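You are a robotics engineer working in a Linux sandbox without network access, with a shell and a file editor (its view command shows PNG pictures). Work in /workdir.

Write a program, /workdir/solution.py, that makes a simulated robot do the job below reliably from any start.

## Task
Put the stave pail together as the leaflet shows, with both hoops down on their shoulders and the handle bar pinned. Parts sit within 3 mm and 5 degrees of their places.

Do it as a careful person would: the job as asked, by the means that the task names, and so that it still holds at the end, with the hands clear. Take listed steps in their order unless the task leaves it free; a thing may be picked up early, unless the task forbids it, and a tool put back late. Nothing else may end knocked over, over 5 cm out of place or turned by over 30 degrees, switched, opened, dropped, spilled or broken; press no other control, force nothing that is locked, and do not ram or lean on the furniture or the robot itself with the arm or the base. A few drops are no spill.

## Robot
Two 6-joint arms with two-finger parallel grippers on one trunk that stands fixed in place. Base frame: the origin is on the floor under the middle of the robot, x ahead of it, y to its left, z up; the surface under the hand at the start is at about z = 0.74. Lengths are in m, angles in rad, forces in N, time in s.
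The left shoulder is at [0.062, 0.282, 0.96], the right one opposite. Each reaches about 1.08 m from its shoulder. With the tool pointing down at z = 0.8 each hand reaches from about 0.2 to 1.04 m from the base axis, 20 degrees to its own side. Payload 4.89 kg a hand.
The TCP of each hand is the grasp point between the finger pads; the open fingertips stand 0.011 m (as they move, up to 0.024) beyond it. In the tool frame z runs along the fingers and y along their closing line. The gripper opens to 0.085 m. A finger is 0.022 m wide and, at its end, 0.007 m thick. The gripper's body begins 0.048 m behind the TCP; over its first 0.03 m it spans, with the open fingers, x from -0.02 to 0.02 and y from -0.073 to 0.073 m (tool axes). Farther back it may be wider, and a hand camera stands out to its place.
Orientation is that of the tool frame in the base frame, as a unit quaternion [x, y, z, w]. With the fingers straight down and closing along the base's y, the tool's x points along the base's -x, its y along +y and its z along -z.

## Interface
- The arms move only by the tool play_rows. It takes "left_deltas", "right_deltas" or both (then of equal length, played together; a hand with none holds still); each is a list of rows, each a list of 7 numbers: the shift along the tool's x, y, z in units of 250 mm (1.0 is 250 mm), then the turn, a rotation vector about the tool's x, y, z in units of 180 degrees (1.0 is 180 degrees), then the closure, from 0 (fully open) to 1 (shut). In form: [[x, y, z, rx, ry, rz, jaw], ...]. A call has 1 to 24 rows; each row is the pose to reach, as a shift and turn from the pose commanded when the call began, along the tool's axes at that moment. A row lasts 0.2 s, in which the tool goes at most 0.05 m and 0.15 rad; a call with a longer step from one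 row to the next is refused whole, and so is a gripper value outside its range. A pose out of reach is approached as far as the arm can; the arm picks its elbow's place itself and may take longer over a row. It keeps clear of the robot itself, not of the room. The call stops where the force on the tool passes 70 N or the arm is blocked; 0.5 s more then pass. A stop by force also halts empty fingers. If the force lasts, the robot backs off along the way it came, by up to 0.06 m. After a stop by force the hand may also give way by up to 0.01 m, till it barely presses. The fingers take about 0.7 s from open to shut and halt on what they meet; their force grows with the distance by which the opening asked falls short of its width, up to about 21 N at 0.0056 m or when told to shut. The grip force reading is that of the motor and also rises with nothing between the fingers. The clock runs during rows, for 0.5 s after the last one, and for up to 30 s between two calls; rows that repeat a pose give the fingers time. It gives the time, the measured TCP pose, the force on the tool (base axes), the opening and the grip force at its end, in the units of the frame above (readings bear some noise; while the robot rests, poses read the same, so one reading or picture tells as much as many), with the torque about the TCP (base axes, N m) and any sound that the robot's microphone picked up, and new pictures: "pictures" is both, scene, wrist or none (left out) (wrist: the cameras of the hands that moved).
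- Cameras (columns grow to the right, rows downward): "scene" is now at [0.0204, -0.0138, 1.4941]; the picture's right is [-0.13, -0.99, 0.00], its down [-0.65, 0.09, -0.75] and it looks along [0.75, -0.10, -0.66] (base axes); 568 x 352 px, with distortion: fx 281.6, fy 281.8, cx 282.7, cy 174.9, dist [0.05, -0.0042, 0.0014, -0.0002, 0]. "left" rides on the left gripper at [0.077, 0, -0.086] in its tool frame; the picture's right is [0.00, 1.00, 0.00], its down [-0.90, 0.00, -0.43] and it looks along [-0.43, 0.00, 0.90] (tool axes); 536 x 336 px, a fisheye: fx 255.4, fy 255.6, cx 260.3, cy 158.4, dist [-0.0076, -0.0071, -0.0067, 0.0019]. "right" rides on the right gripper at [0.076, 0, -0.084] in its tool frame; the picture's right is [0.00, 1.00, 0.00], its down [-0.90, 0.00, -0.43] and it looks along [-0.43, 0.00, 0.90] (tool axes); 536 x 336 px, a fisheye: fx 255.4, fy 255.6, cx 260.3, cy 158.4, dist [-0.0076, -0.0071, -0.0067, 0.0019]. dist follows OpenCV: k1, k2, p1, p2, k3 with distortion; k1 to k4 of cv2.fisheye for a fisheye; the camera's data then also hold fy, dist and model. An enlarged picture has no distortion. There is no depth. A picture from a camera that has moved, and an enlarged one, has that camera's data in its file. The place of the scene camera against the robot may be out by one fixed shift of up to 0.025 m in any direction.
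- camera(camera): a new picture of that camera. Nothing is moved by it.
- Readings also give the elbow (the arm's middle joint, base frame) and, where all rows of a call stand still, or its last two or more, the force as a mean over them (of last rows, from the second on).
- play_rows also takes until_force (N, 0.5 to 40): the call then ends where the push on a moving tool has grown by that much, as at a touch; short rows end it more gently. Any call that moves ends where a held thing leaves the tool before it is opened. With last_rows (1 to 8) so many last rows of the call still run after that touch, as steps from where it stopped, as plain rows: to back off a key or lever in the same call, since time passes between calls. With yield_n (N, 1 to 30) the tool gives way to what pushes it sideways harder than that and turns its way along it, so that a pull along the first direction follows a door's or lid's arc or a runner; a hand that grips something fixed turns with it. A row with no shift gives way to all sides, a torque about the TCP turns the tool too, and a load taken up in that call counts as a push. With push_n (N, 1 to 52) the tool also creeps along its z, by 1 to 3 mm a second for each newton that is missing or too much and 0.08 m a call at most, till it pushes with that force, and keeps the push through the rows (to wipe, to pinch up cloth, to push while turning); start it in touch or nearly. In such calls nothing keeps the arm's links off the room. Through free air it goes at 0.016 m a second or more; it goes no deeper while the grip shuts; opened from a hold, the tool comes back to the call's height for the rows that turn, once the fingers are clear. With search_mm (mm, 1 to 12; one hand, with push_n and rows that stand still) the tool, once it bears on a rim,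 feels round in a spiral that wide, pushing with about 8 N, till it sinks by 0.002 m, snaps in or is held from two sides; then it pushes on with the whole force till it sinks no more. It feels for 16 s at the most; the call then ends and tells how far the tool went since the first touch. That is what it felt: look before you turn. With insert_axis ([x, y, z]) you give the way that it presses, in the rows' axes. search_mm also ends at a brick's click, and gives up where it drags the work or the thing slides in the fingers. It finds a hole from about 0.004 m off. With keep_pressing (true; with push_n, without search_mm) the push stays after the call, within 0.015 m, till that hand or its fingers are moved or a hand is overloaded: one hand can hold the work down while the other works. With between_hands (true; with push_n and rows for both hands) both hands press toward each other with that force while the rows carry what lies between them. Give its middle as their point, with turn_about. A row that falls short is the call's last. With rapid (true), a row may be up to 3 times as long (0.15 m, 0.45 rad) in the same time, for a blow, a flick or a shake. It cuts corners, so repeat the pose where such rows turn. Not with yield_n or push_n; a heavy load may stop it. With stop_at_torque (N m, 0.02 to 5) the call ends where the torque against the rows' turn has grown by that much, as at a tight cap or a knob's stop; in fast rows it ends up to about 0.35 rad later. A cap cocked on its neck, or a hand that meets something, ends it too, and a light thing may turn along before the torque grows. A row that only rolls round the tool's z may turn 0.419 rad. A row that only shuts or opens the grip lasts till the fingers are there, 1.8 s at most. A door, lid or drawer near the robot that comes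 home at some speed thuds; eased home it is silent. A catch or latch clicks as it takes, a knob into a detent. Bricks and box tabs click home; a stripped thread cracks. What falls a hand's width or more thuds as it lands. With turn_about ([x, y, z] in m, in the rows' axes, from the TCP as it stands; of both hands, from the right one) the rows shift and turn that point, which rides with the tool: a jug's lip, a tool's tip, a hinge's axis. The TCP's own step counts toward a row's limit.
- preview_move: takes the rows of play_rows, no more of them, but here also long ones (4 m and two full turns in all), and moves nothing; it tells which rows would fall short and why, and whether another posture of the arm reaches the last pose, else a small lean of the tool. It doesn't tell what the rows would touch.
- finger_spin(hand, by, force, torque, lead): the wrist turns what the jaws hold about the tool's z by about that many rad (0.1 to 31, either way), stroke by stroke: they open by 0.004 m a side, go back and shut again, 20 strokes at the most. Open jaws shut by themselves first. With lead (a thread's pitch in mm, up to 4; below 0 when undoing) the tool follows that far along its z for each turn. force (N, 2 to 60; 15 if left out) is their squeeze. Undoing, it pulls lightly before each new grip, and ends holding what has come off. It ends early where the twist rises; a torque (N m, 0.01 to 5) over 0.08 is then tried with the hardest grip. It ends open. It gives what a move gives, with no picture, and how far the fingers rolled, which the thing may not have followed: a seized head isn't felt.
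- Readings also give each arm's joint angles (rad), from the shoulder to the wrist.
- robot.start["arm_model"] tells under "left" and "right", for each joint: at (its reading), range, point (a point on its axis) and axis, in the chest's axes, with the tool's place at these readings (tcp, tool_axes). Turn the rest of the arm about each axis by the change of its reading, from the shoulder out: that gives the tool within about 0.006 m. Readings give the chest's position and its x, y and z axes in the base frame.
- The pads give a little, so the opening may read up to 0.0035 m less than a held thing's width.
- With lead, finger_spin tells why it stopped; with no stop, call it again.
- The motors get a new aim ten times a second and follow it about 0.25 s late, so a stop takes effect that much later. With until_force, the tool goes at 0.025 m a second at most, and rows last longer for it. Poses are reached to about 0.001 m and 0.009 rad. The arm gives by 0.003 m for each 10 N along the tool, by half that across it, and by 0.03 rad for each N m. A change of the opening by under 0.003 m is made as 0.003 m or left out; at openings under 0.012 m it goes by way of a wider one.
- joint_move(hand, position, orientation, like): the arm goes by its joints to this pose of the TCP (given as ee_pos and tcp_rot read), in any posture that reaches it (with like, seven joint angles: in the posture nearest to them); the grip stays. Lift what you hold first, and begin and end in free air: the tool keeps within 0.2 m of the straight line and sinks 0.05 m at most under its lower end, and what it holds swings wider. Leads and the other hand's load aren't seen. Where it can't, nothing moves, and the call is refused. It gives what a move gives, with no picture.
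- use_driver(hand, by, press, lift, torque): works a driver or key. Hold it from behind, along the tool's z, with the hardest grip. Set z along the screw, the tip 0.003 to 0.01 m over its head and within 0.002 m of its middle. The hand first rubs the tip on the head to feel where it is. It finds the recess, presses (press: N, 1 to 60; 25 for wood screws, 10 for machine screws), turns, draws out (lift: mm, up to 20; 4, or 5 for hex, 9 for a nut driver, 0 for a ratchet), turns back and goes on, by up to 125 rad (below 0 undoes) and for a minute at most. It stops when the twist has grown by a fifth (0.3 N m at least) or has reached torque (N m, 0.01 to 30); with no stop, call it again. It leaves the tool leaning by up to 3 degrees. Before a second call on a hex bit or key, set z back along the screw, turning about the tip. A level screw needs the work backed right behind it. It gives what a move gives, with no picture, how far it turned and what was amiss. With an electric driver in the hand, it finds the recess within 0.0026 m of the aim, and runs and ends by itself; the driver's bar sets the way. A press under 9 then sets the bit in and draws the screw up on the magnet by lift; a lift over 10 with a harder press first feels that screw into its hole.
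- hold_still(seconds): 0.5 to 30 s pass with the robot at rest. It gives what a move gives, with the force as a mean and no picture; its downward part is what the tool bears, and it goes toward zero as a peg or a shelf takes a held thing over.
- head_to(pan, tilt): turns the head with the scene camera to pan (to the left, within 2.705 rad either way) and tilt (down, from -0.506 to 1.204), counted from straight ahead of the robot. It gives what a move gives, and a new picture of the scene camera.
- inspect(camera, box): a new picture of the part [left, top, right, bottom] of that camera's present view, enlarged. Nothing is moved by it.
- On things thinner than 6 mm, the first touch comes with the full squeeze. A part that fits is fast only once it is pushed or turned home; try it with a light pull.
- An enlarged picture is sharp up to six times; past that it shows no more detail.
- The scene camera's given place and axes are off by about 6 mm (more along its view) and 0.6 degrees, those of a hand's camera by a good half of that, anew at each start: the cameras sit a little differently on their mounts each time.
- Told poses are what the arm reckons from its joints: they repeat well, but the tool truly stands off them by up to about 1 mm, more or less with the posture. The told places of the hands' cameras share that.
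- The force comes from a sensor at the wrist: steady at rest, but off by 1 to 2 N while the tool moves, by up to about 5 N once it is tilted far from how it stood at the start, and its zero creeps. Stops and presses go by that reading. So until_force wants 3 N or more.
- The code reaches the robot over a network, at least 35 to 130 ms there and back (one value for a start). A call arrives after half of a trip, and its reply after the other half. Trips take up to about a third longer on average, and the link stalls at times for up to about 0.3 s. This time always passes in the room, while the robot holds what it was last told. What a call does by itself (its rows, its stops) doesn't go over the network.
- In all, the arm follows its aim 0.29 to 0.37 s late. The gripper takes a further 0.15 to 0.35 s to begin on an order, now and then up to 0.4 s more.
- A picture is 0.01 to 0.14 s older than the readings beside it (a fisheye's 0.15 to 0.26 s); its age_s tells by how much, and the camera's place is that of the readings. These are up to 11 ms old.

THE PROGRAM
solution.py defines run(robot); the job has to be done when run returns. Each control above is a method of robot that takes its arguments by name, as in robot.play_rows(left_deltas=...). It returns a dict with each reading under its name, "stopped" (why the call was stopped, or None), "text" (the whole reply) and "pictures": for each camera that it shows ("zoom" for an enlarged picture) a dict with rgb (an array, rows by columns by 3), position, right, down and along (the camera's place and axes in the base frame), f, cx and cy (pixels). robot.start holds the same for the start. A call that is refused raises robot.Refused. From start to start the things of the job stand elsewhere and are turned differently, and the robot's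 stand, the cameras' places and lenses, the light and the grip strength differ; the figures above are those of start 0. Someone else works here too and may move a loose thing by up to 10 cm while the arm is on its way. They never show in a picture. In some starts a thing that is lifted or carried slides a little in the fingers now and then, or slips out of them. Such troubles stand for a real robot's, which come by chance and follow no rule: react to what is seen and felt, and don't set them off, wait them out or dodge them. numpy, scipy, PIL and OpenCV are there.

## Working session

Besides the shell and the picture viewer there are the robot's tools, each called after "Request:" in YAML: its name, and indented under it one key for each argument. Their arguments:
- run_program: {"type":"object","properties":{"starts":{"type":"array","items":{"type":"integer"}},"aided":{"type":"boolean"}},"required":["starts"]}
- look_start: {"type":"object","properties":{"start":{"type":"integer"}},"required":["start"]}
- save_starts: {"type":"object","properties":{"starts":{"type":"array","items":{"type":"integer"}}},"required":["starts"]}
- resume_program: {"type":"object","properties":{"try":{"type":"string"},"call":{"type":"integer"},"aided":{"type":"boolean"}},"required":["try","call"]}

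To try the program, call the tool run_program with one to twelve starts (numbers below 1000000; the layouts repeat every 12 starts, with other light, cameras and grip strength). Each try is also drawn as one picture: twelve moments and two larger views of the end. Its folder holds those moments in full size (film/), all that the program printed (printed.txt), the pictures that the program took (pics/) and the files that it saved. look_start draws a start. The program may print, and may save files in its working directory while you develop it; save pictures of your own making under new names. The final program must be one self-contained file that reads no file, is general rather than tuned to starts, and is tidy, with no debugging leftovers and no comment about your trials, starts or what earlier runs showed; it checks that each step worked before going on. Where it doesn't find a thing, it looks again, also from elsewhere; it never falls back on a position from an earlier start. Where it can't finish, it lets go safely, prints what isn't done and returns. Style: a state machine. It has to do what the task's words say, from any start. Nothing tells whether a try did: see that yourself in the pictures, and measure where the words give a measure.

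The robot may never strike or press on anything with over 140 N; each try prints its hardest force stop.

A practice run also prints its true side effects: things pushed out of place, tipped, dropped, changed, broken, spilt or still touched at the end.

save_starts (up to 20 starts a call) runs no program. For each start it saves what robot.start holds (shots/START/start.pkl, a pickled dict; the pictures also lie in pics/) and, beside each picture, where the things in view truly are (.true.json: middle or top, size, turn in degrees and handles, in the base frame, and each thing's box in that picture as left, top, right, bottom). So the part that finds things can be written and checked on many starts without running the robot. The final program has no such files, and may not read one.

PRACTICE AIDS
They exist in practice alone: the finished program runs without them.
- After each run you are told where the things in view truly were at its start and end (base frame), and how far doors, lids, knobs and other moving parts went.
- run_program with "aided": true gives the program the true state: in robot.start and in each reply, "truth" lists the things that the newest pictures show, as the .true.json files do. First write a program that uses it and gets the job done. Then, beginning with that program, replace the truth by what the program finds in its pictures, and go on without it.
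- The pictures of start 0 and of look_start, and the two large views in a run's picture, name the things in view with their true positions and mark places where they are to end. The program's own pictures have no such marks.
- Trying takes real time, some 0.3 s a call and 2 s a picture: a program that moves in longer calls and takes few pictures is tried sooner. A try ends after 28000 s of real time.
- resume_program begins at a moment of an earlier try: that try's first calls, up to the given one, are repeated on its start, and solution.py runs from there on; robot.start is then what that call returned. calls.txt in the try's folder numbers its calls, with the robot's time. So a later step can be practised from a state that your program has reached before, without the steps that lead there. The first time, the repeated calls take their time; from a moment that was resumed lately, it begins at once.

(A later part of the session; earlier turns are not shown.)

```bash
cd /workdir && cat src/h_job.py
```

```text
from g_find import *  # dev

# --------------------------------------------------------------------- pail

STEPS = [("long", LONG_SLOTS), ("short", FAR_SLOTS), ("short", NEAR_SLOTS),
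         ("wide", ("wide",)), ("narrow", ("narrow",)), ("bar", ("bar",)), ("pin", ("pin",))]
NAMES = {"bottom": "bottom", "short": "short stave", "long": "long stave", "wide": "wide hoop", "narrow": "narrow hoop",
         "bar": "handle bar", "pin": "pin"}
BAR_Y, BAR_PLAY = -5.3 * MM, 1.6 * MM                # the bar's place, and from there on till its head bears


class Pail:
    """The bottom and the parts put on it so far. The bottom's y points to the left long stave."""

    def __init__(self, bottom):
        bottom.T = pose(bottom.T[:3, 3], rot(wrap(yaw_of(bottom.T), FACET) * EZ))
        self.bottom = bottom
        self.parts = {}

    def take_stock(self, world):
        """Count as fitted just those things that are at a place in the pail."""
        self.parts = {}
        for kind, slots in STEPS[:-1]:
            for slot, thing in itertools.product(slots, world.of_kind(kind)):
                off = thing.middle - apply(self.place(slot), thing.shape.middle)
                near = np.linalg.norm(off * [1, 1, 0.1 if kind in HOOPS else 1]) < 8 * MM
                if near and (kind not in STAVE_LENGTH or gap(thing.T, self.place(slot))[1] < 0.2):
                    self.parts[slot] = thing
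        for pin in world.of_kind("pin") if "bar" in self.parts else []:
            if gap(pin.T, self.place("pin"))[0] < 5 * MM:
                self.parts["pin"] = pin

    def imagined(self, world, shift, last):
        """The world without its loose parts, and with the pail moved by the shift and built up to the last kind."""
        steps = STEPS[:1 + max(k for k, (kind, _) in enumerate(STEPS) if kind == last)]
        built = [Thing(kind, shifted(self.place(slot), shift))
                 for kind, slots in steps for slot in slots if slot != "pin"]
        return world.changed(world.of_kind(*NAMES), built + [self.bottom.at(shifted(self.bottom.T, shift))])

    @property
    def between_steps(self):
        return len(self.parts) in itertools.accumulate(len(slots) for _, slots in STEPS)

    @property
    def members(self):
        return [self.bottom, *self.parts.values()]

    @property
    def points(self):
        return np.vstack([t.skin[::60] for t in self.members])

    def landmarks(self, kind):
        """What a hand's camera should take in to line up a part of this kind."""
        if kind in STAVE_LENGTH:
            return self.bottom.skin[::200]
        if kind == "pin":
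            return apply(self.parts["bar"].T, cuboid((0.03, BAR_END), (-0.02, 0.02), (0,)))
        tops = layers((polygon(STAVE_RADII[2], FACETS), STAVE_TOP), (polygon(STAVE_RADII[2], 2, math.pi / 2), 0.19))
        return apply(self.bottom.T, tops)

    def next_step(self):
        for kind, slots in STEPS:
            free = [slot for slot in slots if slot not in self.parts]
            if free:
                return kind, free
        return None, []

    def place(self, slot):
        """Where the part for a slot is to end."""
        T = self.bottom.T
        if slot in HOOPS:
            return T @ pose(HOOP_Z[slot] * EZ)
        if slot == "bar":
            return T @ pose([0, BAR_Y, FLOOR + EYE_Z], rot(-math.pi / 2 * EZ))
        if slot == "pin":
            return pose(apply(self.parts["bar"].T, BAR_HOLE * EX) + (BAR_SIDE / 2 - PIN_SHAFT) * EZ, T[:3, :3])
        return stave_place(self.bottom, slot)

    @property
    def staves(self):
        return {slot: part for slot, part in self.parts.items() if part.kind in STAVE_LENGTH}

    @property
    def hoops(self):
        return {slot: part for slot, part in self.parts.items() if part.kind in HOOPS}

    def stray(self, slot):
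        """How far a part is from its place: at its middle, or about half of that at a stave's top or a hoop's rim."""
        part, place = self.parts[slot], self.place(slot)
        middle = part.middle - apply(place, part.shape.middle)
        if part.kind in HOOPS:
            tilt = abs(wrap(tilt_of(part.T), math.pi))
            return max(abs(middle[2]), 0.55 * (abs(middle[2]) + HOOPS[slot][0] * tilt))
        if part.kind == "bar":
            return np.linalg.norm(middle[:2])
        top = middle + (part.T - place)[:3, 2] * part.shape.middle[2]
        return max(np.linalg.norm(middle), 0.55 * np.linalg.norm(top))

    @property
    def unknowns(self):
        """The pail may have been nudged as a whole, and the bar may have slid in it."""
        bar = [part for part in self.members if part.kind == "bar"]
        return [Unknown(group, NUDGED) for group in ([part for part in self.members if part not in bar], bar) if group]

    def shortfall(self, bar):
        """How far the bar has yet to go lengthwise to be at its place."""
        return -(inv(self.place("bar")) @ bar.T)[0, 3]

    def bar_pose(self):
        """The bar's place, in line with the holes as they now stand."""
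        T = self.place("bar")
        left, right = (apply(self.parts[slot].T, np.array([0, 5 * MM, EYE_Z])) for slot in LONG_SLOTS)
        along = unit(right - left)
        return pose(left + along * (along @ (T[:3, 3] - left)), frame(along, T[:3, 2])[:, [2, 1, 0]] * [1, -1, 1])

    def stave_seats(self, slot, free):
        T = self.place(slot)
        hover = T @ pose(19 * MM * EZ)
        beside = [self.parts.get((slot + side) % FACETS) for side in (1, -1)]
        cost = 3.0 * (all(beside) and len(free) > 1) + 1.0 * (not any(p and p.kind == "long" for p in beside))
        cost += 0.7 * (not any(beside))
        starts = [(hover @ pose([0, 0.025, 0.006]), 0.4), (hover @ pose(0.115 * EZ), 0.8)]
        if not any(beside):
            starts.append((hover @ pose(0.012 * EZ), 0.0))
        for side, part in zip((1, -1), beside):
            if any(beside) and not part:
                starts.append((self.place(slot + 0.5 * side) @ pose(0.027 * EZ), 0.0))
        return [Seat(slot, [start, hover, T], cost + extra) for start, extra in starts]

    def seats(self, kind, free):
        if kind in STAVE_LENGTH:
            return [seat for slot in free for seat in self.stave_seats(slot, free)]
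        T = self.place(kind)
        if kind == "bar":
            travel = BAR_END - BAR_Y + BAR_PLAY + STAVE_RADII[2]
            ends = [T @ pose(BAR_PLAY * EX, rot(roll * EX)) for roll in (0, math.pi)]
            return [Seat(kind, [end @ pose(-(travel + back) * EX) for back in (0.015, 0.004)] + [end]) for end in ends]
        ends = [T @ turned(k * math.pi / 12 * EZ) for k in range(24)]
        if kind == "pin":
            return [Seat(kind, [shifted(end, (PIN_SHAFT + up) * EZ) for up in (0.02, 0.004)] + [end]) for end in ends]
        height = HOOPS[kind][1]
        heights = [FLOOR + STAVE_LENGTH["long"] + 0.012, STAVE_TOP + 0.004, STAVE_TOP + 0.0035 + PINCH[kind] - height]
        ends += [end @ pose(height * EZ, rot(math.pi * EX)) for end in ends]
        return [Seat(kind, [shifted(end, (z - HOOP_Z[kind]) * EZ) for z in heights]) for end in ends]


# ------------------------------------------------------------- state machine

IN_HAND = (0.004, 0.0005, 0.004, 0.02, 0.08, 0.02)
LYING = (0.004, 0.004, 0.001, 0.01, 0.01, 0.08)
NUDGED = (0.004, 0.004, 1e-6, 1e-6, 1e-6, 0.03)
LEANING = (0.001, 0.0005, 0.0003, 0.04, 0.012, 0.02)
RESTING = (0.001, 0.001, 0.001, 0.004, 0.004, 0.001)
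ASTRAY, SLID, ASKEW = 2.0 * MM, 2.3 * MM, 3.0 * MM
EMPTY = 1.0 * MM                                     # shut jaws that read less than this hold nothing
RETRIES, SETBACKS, MENDINGS, CLEARINGS, MOST_STATES = 5, 8, 8, 20, 700
PROBES = np.array([0, 0, -1.3, 1.3, -2.6, 2.6]) * MM

# From where a hand's camera surveys the table: ahead of its middle, to the hand's side of it, yaw and tilt.
LOOKOUTS = [(-0.30, 0.40, 0, 0), (-0.30, 0.10, 0, 0), (-0.12, 0.02, 0, 0), (-0.08, 0.24, 0, 0.1),
            (-0.08, 0.45, 0, 0.1), (0.06, 0.38, 0, 0.1), (0.04, 0.16, 0, 0.15), (-0.02, 0.10, 1.3, 0),
            (-0.22, 0.10, 1.3, 0), (0.0, 0.30, 2.6, 0), (-0.20, 0.42, -1.5, 0), (0.04, 0.42, -1.5, 0),
            (0.0, 0.18, -1.5, 0)]
TALLEST = 0.26


class Job:
    """Each state is a method that does one step and gives the next state."""

    def __init__(self, robot):
        self.rig, self.world, self.pail = Rig(robot), World(), None
        self.arm = self.rig.arms[0]
        self.plan = self.slot = self.way = self.helper = self.after_parking = None
        self.retries = self.catches = self.setbacks = self.mendings = self.clearings = self.progress = 0

    def run(self):
        state = self.survey
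        for _ in range(MOST_STATES):
            try:
                state = state()
            except (Trouble, ValueError, cv2.error, self.rig.robot.Refused) as trouble:
                state = self.setback(state, trouble)
            if not state:
                return
        self.abandon()

    def setback(self, state, trouble):
        print(f"{state.__name__}: {trouble}")
        self.setbacks += 1
        return self.recover if self.setbacks < SETBACKS + 4 else self.abandon

    def retry(self, reason):
        """Back the load out the way it came, to line it up anew."""
        self.retries += 1
        if self.retries > RETRIES:
            raise Trouble(reason)
        print(f"Once more: {reason}")
        arm, other = self.arm, self.rig.other(self.arm)
        if arm.trail:
            self.rig.withdraw(arm, *arm.trail[::-1])
        if other.load:
            self.release(other)
            self.make_room(arm)
        return self.carry

    # ---- moving

    def space(self, arm):
        return Space(self.world, [arm.load], self.rig.other(arm))

    def travel(self, arm, goal):
        if max(gap(arm.T, goal)) > 0.002:
            arm.trail = []
            self.rig.run(arm, Route(self.space(arm), arm, goal).rows())
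        arm.trail = []

    def make_room(self, arm):
        other = self.rig.other(arm)
        self.travel(other, home_pose(other))

    def go_home(self):
        for arm in sorted(self.rig.arms, key=lambda arm: -arm.T[2, 3]):
            self.travel(arm, home_pose(arm))

    def stand_off(self, arm, T, direction, distances):
        """The first pose along a direction that is well clear of the things, else the farthest that can be had."""
        space, best = self.space(arm), shifted(T, distances[0] * direction)
        carried = apply(arm.grip, arm.load.shape.sparse) if arm.load else None
        width = arm.width if arm.load else arm.opening
        before = -math.inf
        for distance in distances:
            goal = shifted(T, distance * direction)
            clearance = space.gaps(arm.kin, arm.joints(goal), width, carried)[0][0]
            if not arm.reaches(goal) or clearance < min(before - MM, 5 * MM):
                break
            best, before = goal, clearance
            if clearance > 0.016:
                break
        return best

    def grasp(self, arm, thing, grasp):
        T, opening = thing.T @ grasp.T, arm.opening
        self.rig.slide(arm, backed(T, gap(arm.T, T)[0]), backed(T, 0.022))
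        if self.rig.feel(arm, T, force=6):
            raise Trouble(f"the fingers met something on the way to the {NAMES[thing.kind]}")
        self.rig.set_jaws(arm, grasp.width - 8 * MM if grasp.width > 0.025 else 0.0)
        if abs(arm.width - grasp.width) > 3 * MM or arm.width < EMPTY:
            self.rig.set_jaws(arm, opening)
            raise Trouble(f"the fingers did not close on the {NAMES[thing.kind]}")
        arm.load, arm.grip, arm.opening = thing, inv(grasp.T), 0.0

    def release(self, arm, play=RELEASE):
        arm.load = None
        self.rig.set_jaws(arm, arm.width + play)
        self.rig.withdraw(arm, self.stand_off(arm, arm.T, -arm.T[:3, 2], (0.04, 0.06, 0.09, 0.12)))

    def take_hold(self, hold):
        """Grip a part where it stands."""
        arm, part = hold.arm, hold.thing
        arm.opening = hold.opening
        T = part.T @ hold.grasp.T
        self.travel(arm, self.stand_off(arm, T, -T[:3, 2], (0.04, 0.08, 0.12)))
        if part in self.pail.members:
            self.measure_pail(self.look(arm, part.skin[::20], self.pail.points))
        else:
            self.measure_loose(arm, part)
        self.grasp(arm, part, hold.grasp)

    def take_both(self, *wanted):
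        """Grip two parts, each given with its grasps. Gives the hands in that order, or none if there is no way."""
        holds = [plan_holds(self.world, self.rig.arms, part, grasps) for part, grasps in wanted]
        pairs = sorted(itertools.product(*holds), key=lambda pair: pair[0].cost + pair[1].cost)
        for first, second in pairs:
            if first.stance.leaves_room(second.arm, second.stance.T, OPEN, 0.012):
                self.make_room(first.arm)
                self.take_hold(first)
                self.take_hold(second)
                return [first.arm, second.arm]
        return []

    def set_upright(self, arm):
        slot = next(slot for slot, part in self.pail.parts.items() if part is arm.load)
        self.rig.feel(arm, arm.holding(self.pail.place(slot)), force=12)

    # ---- looking

    def tour(self, aside):
        """Pictures from above, by each hand in turn. Until they are read, all the room below counts as filled."""
        world, views = self.world, []
        lid = min(world.table_z + TALLEST, min(arm.T[2, 3] for arm in self.rig.arms) - 0.04)
        world.clutter = layers((lattice(world.table, 0.012), lid))
        for arm in self.rig.arms:
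            self.make_room(arm)
            arm.opening = OPEN
            for ahead, out, yaw, tilt in LOOKOUTS:
                x, y = world.table.mean(0) + [ahead + aside, (out + aside) * arm.kin.sign]
                R = rot((yaw + 10 * aside) * arm.kin.sign * EZ) @ rot(-tilt * EY) @ DOWN
                T = pose([x, y, world.table_z + TALLEST + 0.08], R)
                if arm.reaches(T) and self.space(arm).gaps(arm.kin, arm.joints(T), OPEN)[0][0] > 0.015:
                    self.travel(arm, T)
                    views.append(self.rig.picture(arm.side))
        self.go_home()
        return views

    def look(self, arm, points, context=np.zeros((0, 3))):
        """Enlarged views of the points from all cameras; the far ones take in the context too."""
        rig, wide = self.rig, np.vstack([points, context])
        return rig.zoom(arm.side, points) + rig.zoom("scene", wide) + rig.zoom(rig.other(arm).side, wide)

    def measure_loose(self, arm, thing):
        world = self.world
        views, others = self.look(arm, thing.skin[::20]), [t for t in world.things if t is not thing]
        spread = np.minimum(LYING, freedom(world, thing))
        adjust([Unknown([thing], spread)], views, others, camera="jitter")
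        other_way = right_way_round(world, thing, views, others)
        if gap(other_way.T, thing.T)[1] > 1 or freedom(world, other_way) == FLAT != freedom(world, thing):
            thing.T, thing.score = other_way.T, other_way.score
< truncated lines 318-490 >
...ift.any() else (distance[skin[:, 2] > RIM_TOP] < RIM).any()
            if not in_the_way and distance.min() < RIM + 0.08:
                now = plan_lift(world.changed(parts), arms, [part])
                later = plan_lift(pail.imagined(world, shift, part.kind), arms, [part])
                in_the_way = not later or (now and later.cost > now.cost + 3)
            state = in_the_way and self.set_aside([part])
            if state:
                return state
        state = shift.any() and self.clearing(plan_draw, pail.bottom, shift)
        return state or (self.inspect if pail.between_steps else self.choose)

    def draw(self):
        arm = self.plan.arm
        self.make_room(arm)
        self.take_hold(self.plan)
        self.rig.feel(arm, shifted(arm.T, self.plan.shift), force=12)
        self.release(arm)
        return self.survey

    def choose(self):
        kind, _ = self.pail.next_step()
        if not kind:
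            return self.finish
        if not self.loose(kind):
            raise Trouble(f"no {NAMES[kind]} is found")
        seats = self.seats()
        if not seats:
            raise Trouble(f"there is no way to fit the {NAMES[kind]}")
        self.plan, self.after_parking = plan_fetch(self.world, self.rig.arms, self.loose(kind), seats), None
        if self.plan:
            return self.pick
        state = self.set_aside(self.loose(kind))
        if not state:
            raise Trouble(f"no {NAMES[kind]} can be reached")
        return state

    def pick(self):
        arm, thing, grasp = self.plan.arm, self.plan.thing, self.plan.grasp
        state = thing.misses and thing.kind in STAVE_LENGTH and self.clearing(plan_drag, thing)
        if state:
            return state
        self.arm, self.retries, self.catches = arm, 0, 0
        self.make_room(arm)
        arm.opening = self.plan.opening
        T = thing.T @ grasp.T
        self.travel(arm, self.stand_off(arm, T, -T[:3, 2], (0.05, 0.08, 0.11, 0.14)))
        self.measure_loose(arm, thing)
        if np.dot(gap(thing.T @ grasp.T, T), (1, 0.02)) > 6 * MM:
            return self.clear_site
        thing.misses.append(thing.T @ grasp.T)
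        self.grasp(arm, thing, grasp)
        self.rig.withdraw(arm, self.stand_off(arm, arm.T, EZ, (0.03, 0.06, 0.1, 0.14)))
        self.measure_load(arm)
        thing.misses.clear()
        return self.park if self.after_parking else self.carry if grasp.final else self.hand_over

    def park(self):
        arm, thing = self.arm, self.arm.load
        self.make_room(arm)
        parking = plan_parking(self.world, arm, self.pail.bottom.middle)
        if not parking:
            raise Trouble(f"there is no room to set the {NAMES[thing.kind]} down")
        self.travel(arm, shifted(parking.T, 0.05 * EZ))
        self.rig.slide(arm, shifted(parking.T, 0.025 * EZ))
        self.rig.feel(arm, shifted(parking.T, -2 * MM * EZ))
        self.release(arm, 0.02)
        thing.T = shifted(thing.T, (self.world.table_z - thing.skin[:, 2].min()) * EZ)
        if self.after_parking != self.survey:
            self.measure_loose(arm, thing)
        return self.after_parking

    def drag(self):
        arm, thing = self.plan.arm, self.plan.thing
        self.make_room(arm)
        self.rig.set_jaws(arm, 0.0)
        self.travel(arm, self.stand_off(arm, self.plan.T, EZ, (0.06, 0.1, 0.14)))
        planned = thing.middle
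        self.measure_loose(arm, thing)
        T = shifted(self.plan.T, thing.middle - planned)
        self.rig.slide(arm, shifted(T, 0.03 * EZ), shifted(T, 0.015 * EZ))
        if not self.rig.feel(arm, shifted(T, (self.plan.lowest - T[2, 3]) * EZ), force=3, step=0.002):
            raise Trouble(f"the fingers do not come down on the {NAMES[thing.kind]}")
        self.rig.run(arm, straight([arm.T, shifted(arm.T, self.plan.shift)], 0.004), push_n=4)
        self.world.things.remove(thing)
        self.world.drags.append((thing.middle, self.plan.shift))
        self.rig.withdraw(arm, self.stand_off(arm, arm.T, EZ, (0.06, 0.1, 0.14)))
        return self.survey

    def hand_over(self):
        giver, taker, thing = self.arm, self.rig.other(self.arm), self.arm.load
        front = [self.world.table[0, 0], self.pail.bottom.T[1, 3], self.world.table_z]
        places = front + np.array([[x, y, z] for x, z in ((0.15, 0.28), (0.26, 0.25)) for y in (-0.17, 0.17)])
        relay = plan_relay(self.world, giver, taker, self.seats(), places)
        if not relay:
            raise Trouble(f"there is no way to hand the {NAMES[thing.kind]} over")
        self.travel(giver, giver.holding(relay.held))
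        taker.opening = relay.grasp.width + 20 * MM
        self.travel(taker, backed(thing.T @ relay.grasp.T, 0.06))
        self.measure_load(giver)
        self.grasp(taker, thing, relay.grasp)
        taker.trail, giver.load, self.arm = [], None, taker
        self.rig.set_jaws(giver, giver.width + 12 * MM)
        self.rig.withdraw(giver, backed(giver.T, 0.06))
        self.make_room(taker)
        self.measure_load(taker)
        return self.carry

    def carry(self):
        arm = self.arm
        space = Space(self.world, [arm.load])
        plan = functools.partial(plan_seat, space, arm, arm.load.shape, inv(arm.grip), arm.width, self.seats())
        seating = plan() or plan(slack=2 * MM)
        if not seating:
            raise Trouble(f"the {NAMES[arm.load.kind]} can't be fitted as it is held")
        self.slot, self.helper = seating.seat.name, seating.seat.helper
        self.way = inv(self.pail.place(self.slot)) @ seating.seat.way
        self.travel(arm, self.goal(0))
        self.measure_load(arm, with_pail=True)
        if np.dot(gap(arm.T, self.goal(0)), (1, 0.15)) > 8 * MM:
            return self.retry(f"the {NAMES[arm.load.kind]} has shifted in the hand")
        self.rig.slide(arm, self.goal(0), step=0.01)
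        fittings = {"wide": self.lay_hoop, "narrow": self.lay_hoop, "bar": self.thread_bar, "pin": self.set_pin}
        return fittings.get(self.slot, self.set_stave)

    def goal(self, k):
        return self.arm.holding(self.pail.place(self.slot) @ self.way[k])

    def set_stave(self):
        """If the stave's foot catches, the next tries feel for the groove a little farther in and out."""
        aside = PROBES[self.catches] * self.pail.place(self.slot)[:3, 1]
        self.rig.feel(self.arm, shifted(self.goal(1), aside), shifted(self.goal(2), aside - 2 * MM * EZ), force=6)
        if self.is_down():
            return self.let_go()
        self.catches += 1
        return self.retry("the stave is not down in the groove")

    def let_go(self, play=RELEASE):
        part = self.arm.load
        self.pail.parts[self.slot] = part
        self.release(self.arm, play)
        part.T = self.pail.place(self.slot) if self.slot not in ("bar", "pin") else part.T
        return self.inspect

    def inspect(self):
        """Check all that is fitted so far; the finished pail also with the arms out of the way."""
        pail = self.pail
        close = pail.points[::4] if "wide" in pail.parts else pail.landmarks("short")
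        views = self.look(self.arm, close, pail.points)
        if "pin" in pail.parts:
            self.go_home()
            views += self.rig.zoom("scene", pail.points) + self.rig.zoom("scene", pail.parts["pin"].skin[::20])
        self.measure_pail(views)
        if len(pail.parts) > self.progress:
            self.progress, self.setbacks = len(pail.parts), 0
        for part in pail.parts.values():
            if part.score < FAINT and part.visible > 90:
                raise Trouble(f"a {NAMES[part.kind]} is not in its place")
        state = self.mendings < MENDINGS and self.mending()
        self.mendings += bool(state)
        return state or self.choose

    def straighten(self):
        stave = self.pail.parts[self.slot]
        holds = plan_holds(self.world, self.rig.arms, stave, crown_grasps(stave.kind))
        if not holds:
            return self.choose
        self.arm = holds[0].arm
        self.make_room(self.arm)
        self.take_hold(holds[0])
        self.set_upright(self.arm)
        return self.let_go()

    def spread(self):
        """Under the hoops one long stave follows the other, so both are set upright together."""
        if not self.take_both(*[(self.pail.parts[slot], brace_grasps()) for slot in LONG_SLOTS]):
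            return self.straighten
        for arm in self.rig.arms:
            self.set_upright(arm)
        for arm in self.rig.arms:
            self.release(arm)
        return self.inspect

    def lay_hoop(self):
        arm = self.arm
        if self.rig.feel(arm, self.goal(1), force=5):
            return self.retry("the hoop meets the long staves")
        self.measure_load(arm, with_pail=True)
        if self.rig.feel(arm, self.goal(1), self.goal(2), force=5) and arm.T[2, 3] > self.goal(2)[2, 3] + 2 * MM:
            return self.retry("the hoop meets the short staves")
        return self.let_go(37 * MM)

    def press_hoop(self):
        """Press the high side of a hoop down with one fingertip; the other finger passes inside the pail."""
        pail, width = self.pail, 44 * MM
        radius, height = HOOPS[self.slot]
        normal = pail.parts[self.slot].T[:3, 2] * np.sign(pail.parts[self.slot].T[2, 2])
        tip = [0, radius - HOOP_WALL - APOTHEM - 0.8 * MM - width / 2, HOOP_Z[self.slot] + height - FLOOR]
        above = (STAVE_LENGTH["short"] + 0.03 - tip[2]) * EZ
        space = Space(self.world, [t for t in pail.members if t.kind != "long"])
        options, presses = [], both_ways(tip, -EZ, EY, width, 0)
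        for arm, slot, press in itertools.product(self.rig.arms, FAR_SLOTS + NEAR_SLOTS, presses):
            T = pail.place(slot) @ press.T
            if arm.reaches([T, shifted(T, above)]) and space.hand_gap(T, width) > 5 * MM:
                options.append((strain(arm.joints(T)) + 100 * pail.place(slot)[:3, 1] @ normal, arm, slot, press))
        if not options:
            return self.choose
        _, arm, slot, press = min(options, key=lambda option: option[0])
        self.arm, arm.opening = arm, width
        self.make_room(arm)
        self.travel(arm, shifted(pail.place(slot) @ press.T, above))
        self.measure_pail(self.look(arm, pail.points[::4], pail.points))
        T = pail.place(slot) @ press.T
        self.rig.feel(arm, shifted(T, above), T, force=8)
        self.rig.withdraw(arm, self.stand_off(arm, shifted(T, above), EZ, (0, 0.04, 0.08)))
        return self.inspect

    def thread_bar(self):
        arm = self.arm
        self.take_hold(self.helper)
        self.set_upright(self.helper.arm)
        self.rig.slide(arm, self.goal(1), step=0.01)
        self.measure_bar()
        start, end = (self.pail.bar_pose() @ self.way[k] for k in (1, 2))
        self.rig.slide(arm, arm.holding(start), step=0.005)
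        if self.rig.feel(arm, arm.holding(end @ pose(-7 * MM * EX)), force=9 + 2 * self.retries):
            return self.retry("the handle bar sticks")
        return self.seat_bar

    def seat_bar(self):
        """Push the bar on till its head bears on the braced stave."""
        arm, helper, bar = self.arm, self.rig.other(self.arm), self.arm.load
        for force in (6, 12):
            self.rig.feel(arm, shifted(arm.T, 0.013 * bar.T[:3, 0]), force=force, step=1.2 * MM)
            self.measure_bar()
            if self.pail.shortfall(bar) < 0.5 * MM:
                self.let_go()
                self.set_upright(helper)
                self.release(helper)
                return self.inspect
        return self.retry("the handle bar stops short")

    def slide_bar(self):
        """Push a bar home that has slid back. The staves would lean along with it, so the left one is braced."""
        bar, midway = self.pail.parts["bar"], [grasp for grasp in GRASPS["bar"] if not grasp.final]
        hands = self.take_both((self.pail.parts[0], brace_grasps()), (bar, midway))
        if not hands:
            return self.choose
        helper, arm = hands
        self.set_upright(helper)
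        shift = (self.pail.shortfall(bar) + BAR_PLAY) * bar.T[:3, 0]
        self.rig.feel(arm, shifted(arm.T, shift), force=6, step=1.2 * MM)
        self.release(arm)
        self.release(helper)
        return self.inspect

    def set_pin(self):
        """If the tip misses the hole, the next tries feel for it along the line of sight, where sight is least sure."""
        arm = self.arm
        self.rig.slide(arm, self.goal(1), step=0.01)
        self.measure_load(arm, with_pail=True)
        aside = 0.8 * PROBES[self.catches] * unit((arm.load.middle - self.rig.lens(arm.side).pose[:3, 3]) * [1, 1, 0])
        self.rig.slide(arm, shifted(self.goal(1), aside), step=0.005)
        self.rig.feel(arm, shifted(self.goal(2), aside - 1 * MM * EZ), force=5 + self.retries, step=0.003)
        self.measure_load(arm, with_pail=True)
        if self.is_down():
            return self.let_go()
        self.catches += 1
        return self.retry("the pin is not down in its hole")

    def recover(self):
        """Back out the way the hands came, let go of the pail, and put down what is still held."""
        members = self.pail.members if self.pail else []
        for arm in sorted(self.rig.arms, key=lambda arm: (arm.load is not None) + (arm.load in members)):
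            if arm.load in members:
                self.release(arm)
            elif arm.trail:
                self.rig.withdraw(arm, *arm.trail[::-1])
        for arm in self.rig.arms:
            if arm.load and arm.width >= EMPTY:
                self.find_load(arm, self.look(arm, arm.load.skin[::20]))
                self.arm, self.after_parking = arm, self.survey
                return self.park
            if arm.load:
                self.world.things.remove(arm.load)
                arm.load = None
        return self.survey

    def finish(self):
        self.go_home()
        return self.report()

    def abandon(self):
        """Lower what is held till it rests, let go and rise."""
        for arm in self.rig.arms:
            with contextlib.suppress(Trouble):
                if arm.load:
                    self.rig.feel(arm, shifted(arm.T, (self.world.table_z - arm.load.skin[:, 2].min()) * EZ))
                    self.rig.set_jaws(arm, arm.width + RELEASE)
                self.rig.feel(arm, shifted(arm.T, max(0.0, self.world.table_z + TALLEST - arm.T[2, 3]) * EZ), force=10)
        return self.report()

    def report(self):
        parts = self.pail.parts if self.pail else {}
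        missing = [NAMES[kind] for kind, slots in STEPS for slot in slots if slot not in parts]
        askew = [NAMES[part.kind] for slot, part in parts.items() if self.pail.stray(slot) > ASKEW]
        if missing or askew:
            print(f"Not done. Not fitted: {', '.join(missing) or 'none'}. Askew: {', '.join(askew) or 'none'}.")
        else:
            print("The pail is together.")


def run(robot):
    Job(robot).run()
```

Request:
run_program:
  starts: [122,123,124,125,126,127]

```text
start 122: the program ran to its end; ended at 858 s after 598 calls; force stops 0; side effects: none; picture: runs/068_start122/film.png
truly, at the start (base frame, m): pail bottom middle [0.681, 0.1, 0.754], turned 79.0 degrees; short stave middle [0.88, -0.048, 0.8], turned 72.0 degrees; short stave middle [0.668, -0.039, 0.8], turned 42.0 degrees; short stave middle [0.781, -0.312, 0.8], turned -37.0 degrees; long stave middle [0.77, -0.092, 0.838], turned -171.0 degrees; short stave middle [0.618, -0.125, 0.8], turned 30.0 degrees; short stave middle [0.591, -0.051, 0.8], turned 25.0 degrees; short stave middle [0.834, 0.007, 0.8], turned 7.0 degrees; short stave middle [0.845, 0.095, 0.8], turned -36.0 degrees; short stave middle [0.882, 0.305, 0.8], turned 38.0 degrees; long stave middle [0.891, 0.396, 0.746], turned -23.0 degrees; short stave middle [0.873, 0.458, 0.8], turned -50.0 degrees; short stave middle [0.82, 0.294, 0.809], turned -85.0 degrees; wide hoop middle [0.58, 0.383, 0.752], turned -59.0 degrees; narrow hoop middle [0.588, -0.267, 0.747], turned 167.0 degrees; handle bar middle [0.531, 0.149, 0.747], turned -89.0 degrees
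truly, at the end (base frame, m): pail bottom middle [0.681, 0.1, 0.754], turned 79.0 degrees; short stave middle [0.611, 0.114, 0.814], turned -101.0 degrees; short stave middle [0.729, 0.153, 0.814], turned 139.0 degrees; short stave middle [0.752, 0.085, 0.814], turned 79.0 degrees; long stave middle [0.695, 0.171, 0.843], turned 168.0 degrees; short stave middle [0.75, 0.122, 0.814], turned 108.0 degrees; short stave middle [0.704, 0.031, 0.814], turned 17.0 degrees; short stave middle [0.735, 0.052, 0.814], turned 49.0 degrees; short stave middle [0.634, 0.046, 0.814], turned -42.0 degrees; short stave middle [0.614, 0.077, 0.814], turned -71.0 degrees; long stave middle [0.667, 0.029, 0.843], turned -12.0 degrees; short stave middle [0.658, 0.168, 0.814], turned -161.0 degrees; short stave middle [0.627, 0.147, 0.814], turned -131.0 degrees; wide hoop middle [0.683, 0.1, 0.808], turned -113.0 degrees; narrow hoop middle [0.682, 0.1, 0.849], turned -132.0 degrees; handle bar middle [0.68, 0.095, 0.909], turned -101.0 degrees
carry: stopped in row 4 (left hand): the held thing left the tool; the commanded pose is now the measured one
Once more: the wide hoop has shifted in the hand
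The pail is together.

start 123: the program ran to its end; ended at 1245 s after 808 calls; force stops 0; side effects: none; picture: runs/068_start123/film.png
truly, at the start (base frame, m): pail bottom middle [0.76, 0.07, 0.754], turned -90.0 degrees; short stave middle [0.918, -0.286, 0.8], turned -170.0 degrees; short stave middle [0.94, 0.015, 0.8], turned 110.0 degrees; short stave middle [0.685, -0.059, 0.8], turned 45.0 degrees; long stave middle [0.963, -0.162, 0.746], turned -153.0 degrees; short stave middle [0.763, -0.06, 0.8], turned -18.0 degrees; short stave middle [0.718, 0.221, 0.8], turned 169.0 degrees; short stave middle [0.855, 0.201, 0.8], turned -127.0 degrees; short stave middle [0.651, 0.279, 0.8], turned 66.0 degrees; short stave middle [0.804, 0.503, 0.747], turned 178.0 degrees; long stave middle [0.795, 0.121, 0.776], turned 86.0 degrees; short stave middle [0.571, 0.025, 0.8], turned 158.0 degrees; short stave middle [0.92, 0.17, 0.8], turned -84.0 degrees; wide hoop middle [0.644, 0.425, 0.752], turned -92.0 degrees; narrow hoop middle [0.655, -0.21, 0.747], turned -99.0 degrees; handle bar middle [0.638, 0.133, 0.747], turned 87.0 degrees
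truly, at the end (base frame, m): pail bottom middle [0.76, 0.07, 0.754], turned -90.0 degrees; short stave middle [0.725, 0.132, 0.814], turned -150.0 degrees; short stave middle [0.688, 0.07, 0.814], turned -91.0 degrees; short stave middle [0.795, 0.007, 0.814], turned 28.0 degrees; long stave middle [0.761, 0.142, 0.843], turned 179.0 degrees; short stave middle [0.832, 0.069, 0.814], turned 89.0 degrees; short stave middle [0.822, 0.032, 0.814], turned 58.0 degrees; short stave middle [0.823, 0.106, 0.814], turned 121.0 degrees; short stave middle [0.724, 0.008, 0.814], turned -31.0 degrees; short stave middle [0.698, 0.034, 0.814], turned -61.0 degrees; long stave middle [0.759, -0.002, 0.843], turned -1.0 degrees; short stave middle [0.797, 0.132, 0.814], turned 151.0 degrees; short stave middle [0.699, 0.106, 0.814], turned -120.0 degrees; wide hoop middle [0.761, 0.07, 0.808], turned -155.0 degrees; narrow hoop middle [0.761, 0.07, 0.849], turned -114.0 degrees; handle bar middle [0.76, 0.064, 0.909], turned -91.0 degrees
carry: the handle bar can't be fitted as it is held
carry: the pin can't be fitted as it is held
carry: the pin can't be fitted as it is held
The pail is together.

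start 124: the program ran to its end; ended at 1449 s after 875 calls; force stops 0; side effects: none; picture: runs/068_start124/film.png
truly, at the start (base frame, m): pail bottom middle [0.752, -0.015, 0.754], turned -99.0 degrees; short stave middle [0.886, 0.071, 0.8], turned 12.0 degrees; short stave middle [0.898, -0.009, 0.8], turned -165.0 degrees; short stave middle [0.923, -0.306, 0.8], turned -24.0 degrees; long stave middle [0.738, -0.265, 0.755], turned 177.0 degrees; short stave middle [0.901, -0.156, 0.8], turned 131.0 degrees; short stave middle [0.795, -0.42, 0.8], turned -52.0 degrees; short stave middle [0.66, 0.108, 0.8], turned 4.0 degrees; short stave middle [0.918, -0.105, 0.8], turned 1.0 degrees; short stave middle [0.752, 0.321, 0.8], turned -87.0 degrees; long stave middle [0.804, 0.348, 0.75], turned 15.0 degrees; short stave middle [0.82, 0.175, 0.809], turned 173.0 degrees; short stave middle [0.979, 0.252, 0.8], turned -46.0 degrees; wide hoop middle [0.613, 0.263, 0.752], turned -49.0 degrees; narrow hoop middle [0.641, -0.29, 0.747], turned -90.0 degrees; handle bar middle [0.573, -0.003, 0.747], turned -73.0 degrees
truly, at the end (base frame, m): pail bottom middle [0.752, -0.015, 0.754], turned -99.0 degrees; short stave middle [0.682, -0.005, 0.814], turned -99.0 degrees; short stave middle [0.727, 0.051, 0.814], turned -159.0 degrees; short stave middle [0.779, -0.082, 0.814], turned 20.0 degrees; long stave middle [0.765, 0.055, 0.843], turned 170.0 degrees; short stave middle [0.823, -0.026, 0.814], turned 81.0 degrees; short stave middle [0.686, -0.041, 0.814], turned -69.0 degrees; short stave middle [0.82, 0.01, 0.814], turned 111.0 degrees; short stave middle [0.808, -0.06, 0.814], turned 51.0 degrees; short stave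 middle [0.697, 0.03, 0.814], turned -129.0 degrees; long stave middle [0.741, -0.087, 0.843], turned -9.0 degrees; short stave middle [0.798, 0.04, 0.814], turned 141.0 degrees; short stave middle [0.707, -0.071, 0.814], turned -40.0 degrees; wide hoop middle [0.753, -0.016, 0.808], turned -45.0 degrees; narrow hoop middle [0.753, -0.016, 0.849], turned -28.0 degrees; handle bar middle [0.752, -0.021, 0.909], turned -99.0 degrees
pick: stopped in row 6 (left hand): the held thing left the tool; the commanded pose is now the measured one
Once more: the short stave has shifted in the hand
carry: stopped in row 8 (right hand): the held thing left the tool; the commanded pose is now the measured one
Once more: the short stave has shifted in the hand
Once more: the short stave has shifted in the hand
pick: the fingers did not close on the narrow hoop
Once more: the pin has shifted in the hand
The pail is together.

start 125: the program ran to its end; ended at 822 s after 591 calls; force stops 0; side effects: none; picture: runs/068_start125/film.png
truly, at the start (base frame, m): pail bottom middle [0.707, 0.025, 0.754], turned -5.0 degrees; short stave middle [0.741, -0.097, 0.8], turned 3.0 degrees; short stave middle [0.602, -0.382, 0.8], turned 178.0 degrees; short stave middle [0.837, -0.163, 0.8], turned -108.0 degrees; long stave middle [0.58, -0.095, 0.747], turned 55.0 degrees; short stave middle [0.722, -0.154, 0.809], turned 115.0 degrees; short stave middle [0.848, -0.256, 0.8], turned -167.0 degrees; short stave middle [0.563, -0.017, 0.8], turned -124.0 degrees; short stave middle [0.803, 0.201, 0.8], turned -26.0 degrees; short stave middle [0.917, 0.31, 0.8], turned -141.0 degrees; long stave middle [0.582, 0.274, 0.748], turned 153.0 degrees; short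 stave middle [0.805, 0.28, 0.8], turned 162.0 degrees; short stave middle [0.623, 0.444, 0.8], turned 77.0 degrees; wide hoop middle [0.477, 0.329, 0.752], turned -81.0 degrees; narrow hoop middle [0.512, -0.233, 0.747], turned -86.0 degrees; handle bar middle [0.485, 0.06, 0.747], turned -90.0 degrees
truly, at the end (base frame, m): pail bottom middle [0.707, 0.025, 0.754], turned -5.0 degrees; short stave middle [0.738, -0.04, 0.814], turned 25.0 degrees; short stave middle [0.675, 0.089, 0.814], turned -154.0 degrees; short stave middle [0.636, 0.03, 0.814], turned -94.0 degrees; long stave middle [0.701, -0.047, 0.843], turned -4.0 degrees; short stave middle [0.772, 0.057, 0.814], turned 116.0 degrees; short stave middle [0.643, -0.006, 0.814], turned -64.0 degrees; short stave middle [0.648, 0.065, 0.814], turned -124.0 degrees; short stave middle [0.766, -0.017, 0.814], turned 55.0 degrees; short stave middle [0.779, 0.021, 0.814], turned 86.0 degrees; long stave middle [0.712, 0.097, 0.843], turned 175.0 degrees; short stave middle [0.747, 0.085, 0.814], turned 146.0 degrees; short stave middle [0.667, -0.034, 0.814], turned -35.0 degrees; wide hoop middle [0.708, 0.025, 0.808], turned -142.0 degrees; narrow hoop middle [0.707, 0.025, 0.85], turned -60.0 degrees; handle bar middle [0.706, 0.019, 0.909], turned -94.0 degrees
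pick: the wide hoop is not where it should be
The pail is together.

start 126: the program ran to its end; ended at 1347 s after 798 calls; force stops 0; side effects: none; picture: runs/068_start126/film.png
truly, at the start (base frame, m): pail bottom middle [0.661, 0.043, 0.754], turned 12.0 degrees; short stave middle [0.708, -0.373, 0.8], turned -156.0 degrees; short stave middle [0.885, -0.063, 0.8], turned -127.0 degrees; short stave middle [0.824, -0.367, 0.8], turned 101.0 degrees; long stave middle [0.616, -0.343, 0.753], turned 175.0 degrees; short stave middle [0.761, -0.049, 0.759], turned 11.0 degrees; short stave middle [0.701, -0.091, 0.8], turned 5.0 degrees; short stave middle [0.857, 0.052, 0.8], turned -157.0 degrees; short stave middle [0.783, 0.056, 0.756], turned 174.0 degrees; short stave middle [0.877, 0.294, 0.8], turned 86.0 degrees; long stave middle [0.797, 0.141, 0.757], turned 105.0 degrees; short stave middle [0.819, 0.441, 0.8], turned 80.0 degrees; short stave middle [0.812, 0.032, 0.747], turned -11.0 degrees; wide hoop middle [0.586, 0.341, 0.752], turned 30.0 degrees; narrow hoop middle [0.571, -0.214, 0.747], turned -176.0 degrees; handle bar middle [0.51, 0.078, 0.747], turned 100.0 degrees
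truly, at the end (base frame, m): pail bottom middle [0.661, 0.043, 0.754], turned 12.0 degrees; short stave middle [0.684, 0.111, 0.814], turned 161.0 degrees; short stave middle [0.614, 0.097, 0.814], turned -138.0 degrees; short stave middle [0.638, -0.025, 0.814], turned -20.0 degrees; long stave middle [0.647, 0.114, 0.843], turned -169.0 degrees; short stave middle [0.593, 0.066, 0.814], turned -108.0 degrees; short stave middle [0.708, -0.011, 0.814], turned 42.0 degrees; short stave middle [0.729, 0.02, 0.814], turned 71.0 degrees; short stave middle [0.591, 0.029, 0.814], turned -79.0 degrees; short stave middle [0.732, 0.058, 0.814], turned 102.0 degrees; long stave middle [0.674, -0.028, 0.843], turned 11.0 degrees; short stave middle [0.715, 0.09, 0.814], turned 131.0 degrees; short stave middle [0.607, -0.004, 0.814], turned -49.0 degrees; wide hoop middle [0.662, 0.043, 0.808], turned -19.0 degrees; narrow hoop middle [0.661, 0.043, 0.85], turned 133.0 degrees; handle bar middle [0.662, 0.037, 0.909], turned -79.0 degrees
pick: the fingers did not close on the short stave
The pail is together.

start 127: the program ran to its end; ended at 1988 s after 1096 calls; force stops 0; side effects: none; picture: runs/068_start127/film.png
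truly, at the start (base frame, m): pail bottom middle [0.813, 0.014, 0.754], turned -41.0 degrees; short stave middle [0.812, -0.254, 0.809], turned 94.0 degrees; short stave middle [0.978, -0.249, 0.8], turned 76.0 degrees; short stave middle [1.045, -0.251, 0.8], turned -103.0 degrees; long stave middle [0.873, -0.411, 0.746], turned 113.0 degrees; short stave middle [0.649, -0.113, 0.8], turned 58.0 degrees; short stave middle [0.822, -0.371, 0.8], turned 43.0 degrees; short stave middle [0.99, 0.3, 0.8], turned 10.0 degrees; short stave middle [0.91, 0.195, 0.8], turned 50.0 degrees; short stave middle [0.794, 0.19, 0.809], turned -32.0 degrees; long stave middle [0.872, 0.268, 0.756], turned 178.0 degrees; short stave middle [0.803, 0.304, 0.809], turned 154.0 degrees; short stave middle [0.764, 0.44, 0.8], turned 2.0 degrees; wide hoop middle [0.599, 0.307, 0.752], turned 138.0 degrees; narrow hoop middle [0.65, -0.307, 0.747], turned 96.0 degrees; handle bar middle [0.569, 0.04, 0.747], turned 75.0 degrees
truly, at the end (base frame, m): pail bottom middle [0.785, 0.015, 0.754], turned -40.0 degrees; short stave middle [0.841, -0.031, 0.814], turned 50.0 degrees; short stave middle [0.718, -0.01, 0.814], turned -70.0 degrees; short stave middle [1.031, -0.348, 0.748], turned 143.0 degrees; long stave middle [0.798, 0.086, 0.843], turned 170.0 degrees; short stave middle [0.811, -0.052, 0.814], turned 20.0 degrees; short stave middle [0.73, 0.061, 0.814], turned -129.0 degrees; short stave middle [0.74, -0.04, 0.814], turned -40.0 degrees; short stave middle [0.761, 0.083, 0.814], turned -160.0 degrees; short stave middle [0.857, 0.003, 0.814], turned 82.0 degrees; long stave middle [0.774, -0.056, 0.843], turned -10.0 degrees; short stave middle [0.832, 0.071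, 0.814], turned 141.0 degrees; short stave middle [0.853, 0.041, 0.814], turned 109.0 degrees; wide hoop middle [0.599, 0.307, 0.752], turned 138.0 degrees; narrow hoop middle [0.65, -0.307, 0.747], turned 96.0 degrees; handle bar middle [0.569, 0.04, 0.747], turned 75.0 degrees
park: the pin is not where it should be
Once more: the short stave has shifted in the hand
carry: stopped in row 5 (right hand): the held thing left the tool; the commanded pose is now the measured one
Once more: the stave is not down in the groove
Once more: the short stave has shifted in the hand
hand_over: stopped in row 8 (right hand): the held thing left the tool; the commanded pose is now the measured one
choose: no short stave can be reached
choose: no short stave can be reached
choose: no short stave can be reached
choose: no short stave can be reached
choose: no short stave can be reached
choose: no short stave can be reached
choose: no short stave can be reached
choose: no short stave can be reached
Not done. Not fitted: short stave, wide hoop, narrow hoop, handle bar, pin. Askew: none.
```

```bash
cd /workdir && ls runs/068_start127 && cat runs/068_start127/printed.txt && wc -l runs/068_start127/calls.txt && ls runs/068_start127/pics | wc -l
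```

```text
calls.txt
film
film.png
pics
printed.txt
solution.py
park: the pin is not where it should be
Once more: the short stave has shifted in the hand
carry: stopped in row 5 (right hand): the held thing left the tool; the commanded pose is now the measured one
Once more: the stave is not down in the groove
Once more: the short stave has shifted in the hand
hand_over: stopped in row 8 (right hand): the held thing left the tool; the commanded pose is now the measured one
choose: no short stave can be reached
choose: no short stave can be reached
choose: no short stave can be reached
choose: no short stave can be reached
choose: no short stave can be reached
choose: no short stave can be reached
choose: no short stave can be reached
choose: no short stave can be reached
Not done. Not fitted: short stave, wide hoop, narrow hoop, handle bar, pin. Askew: none.
1096 runs/068_start127/calls.txt
1046
```

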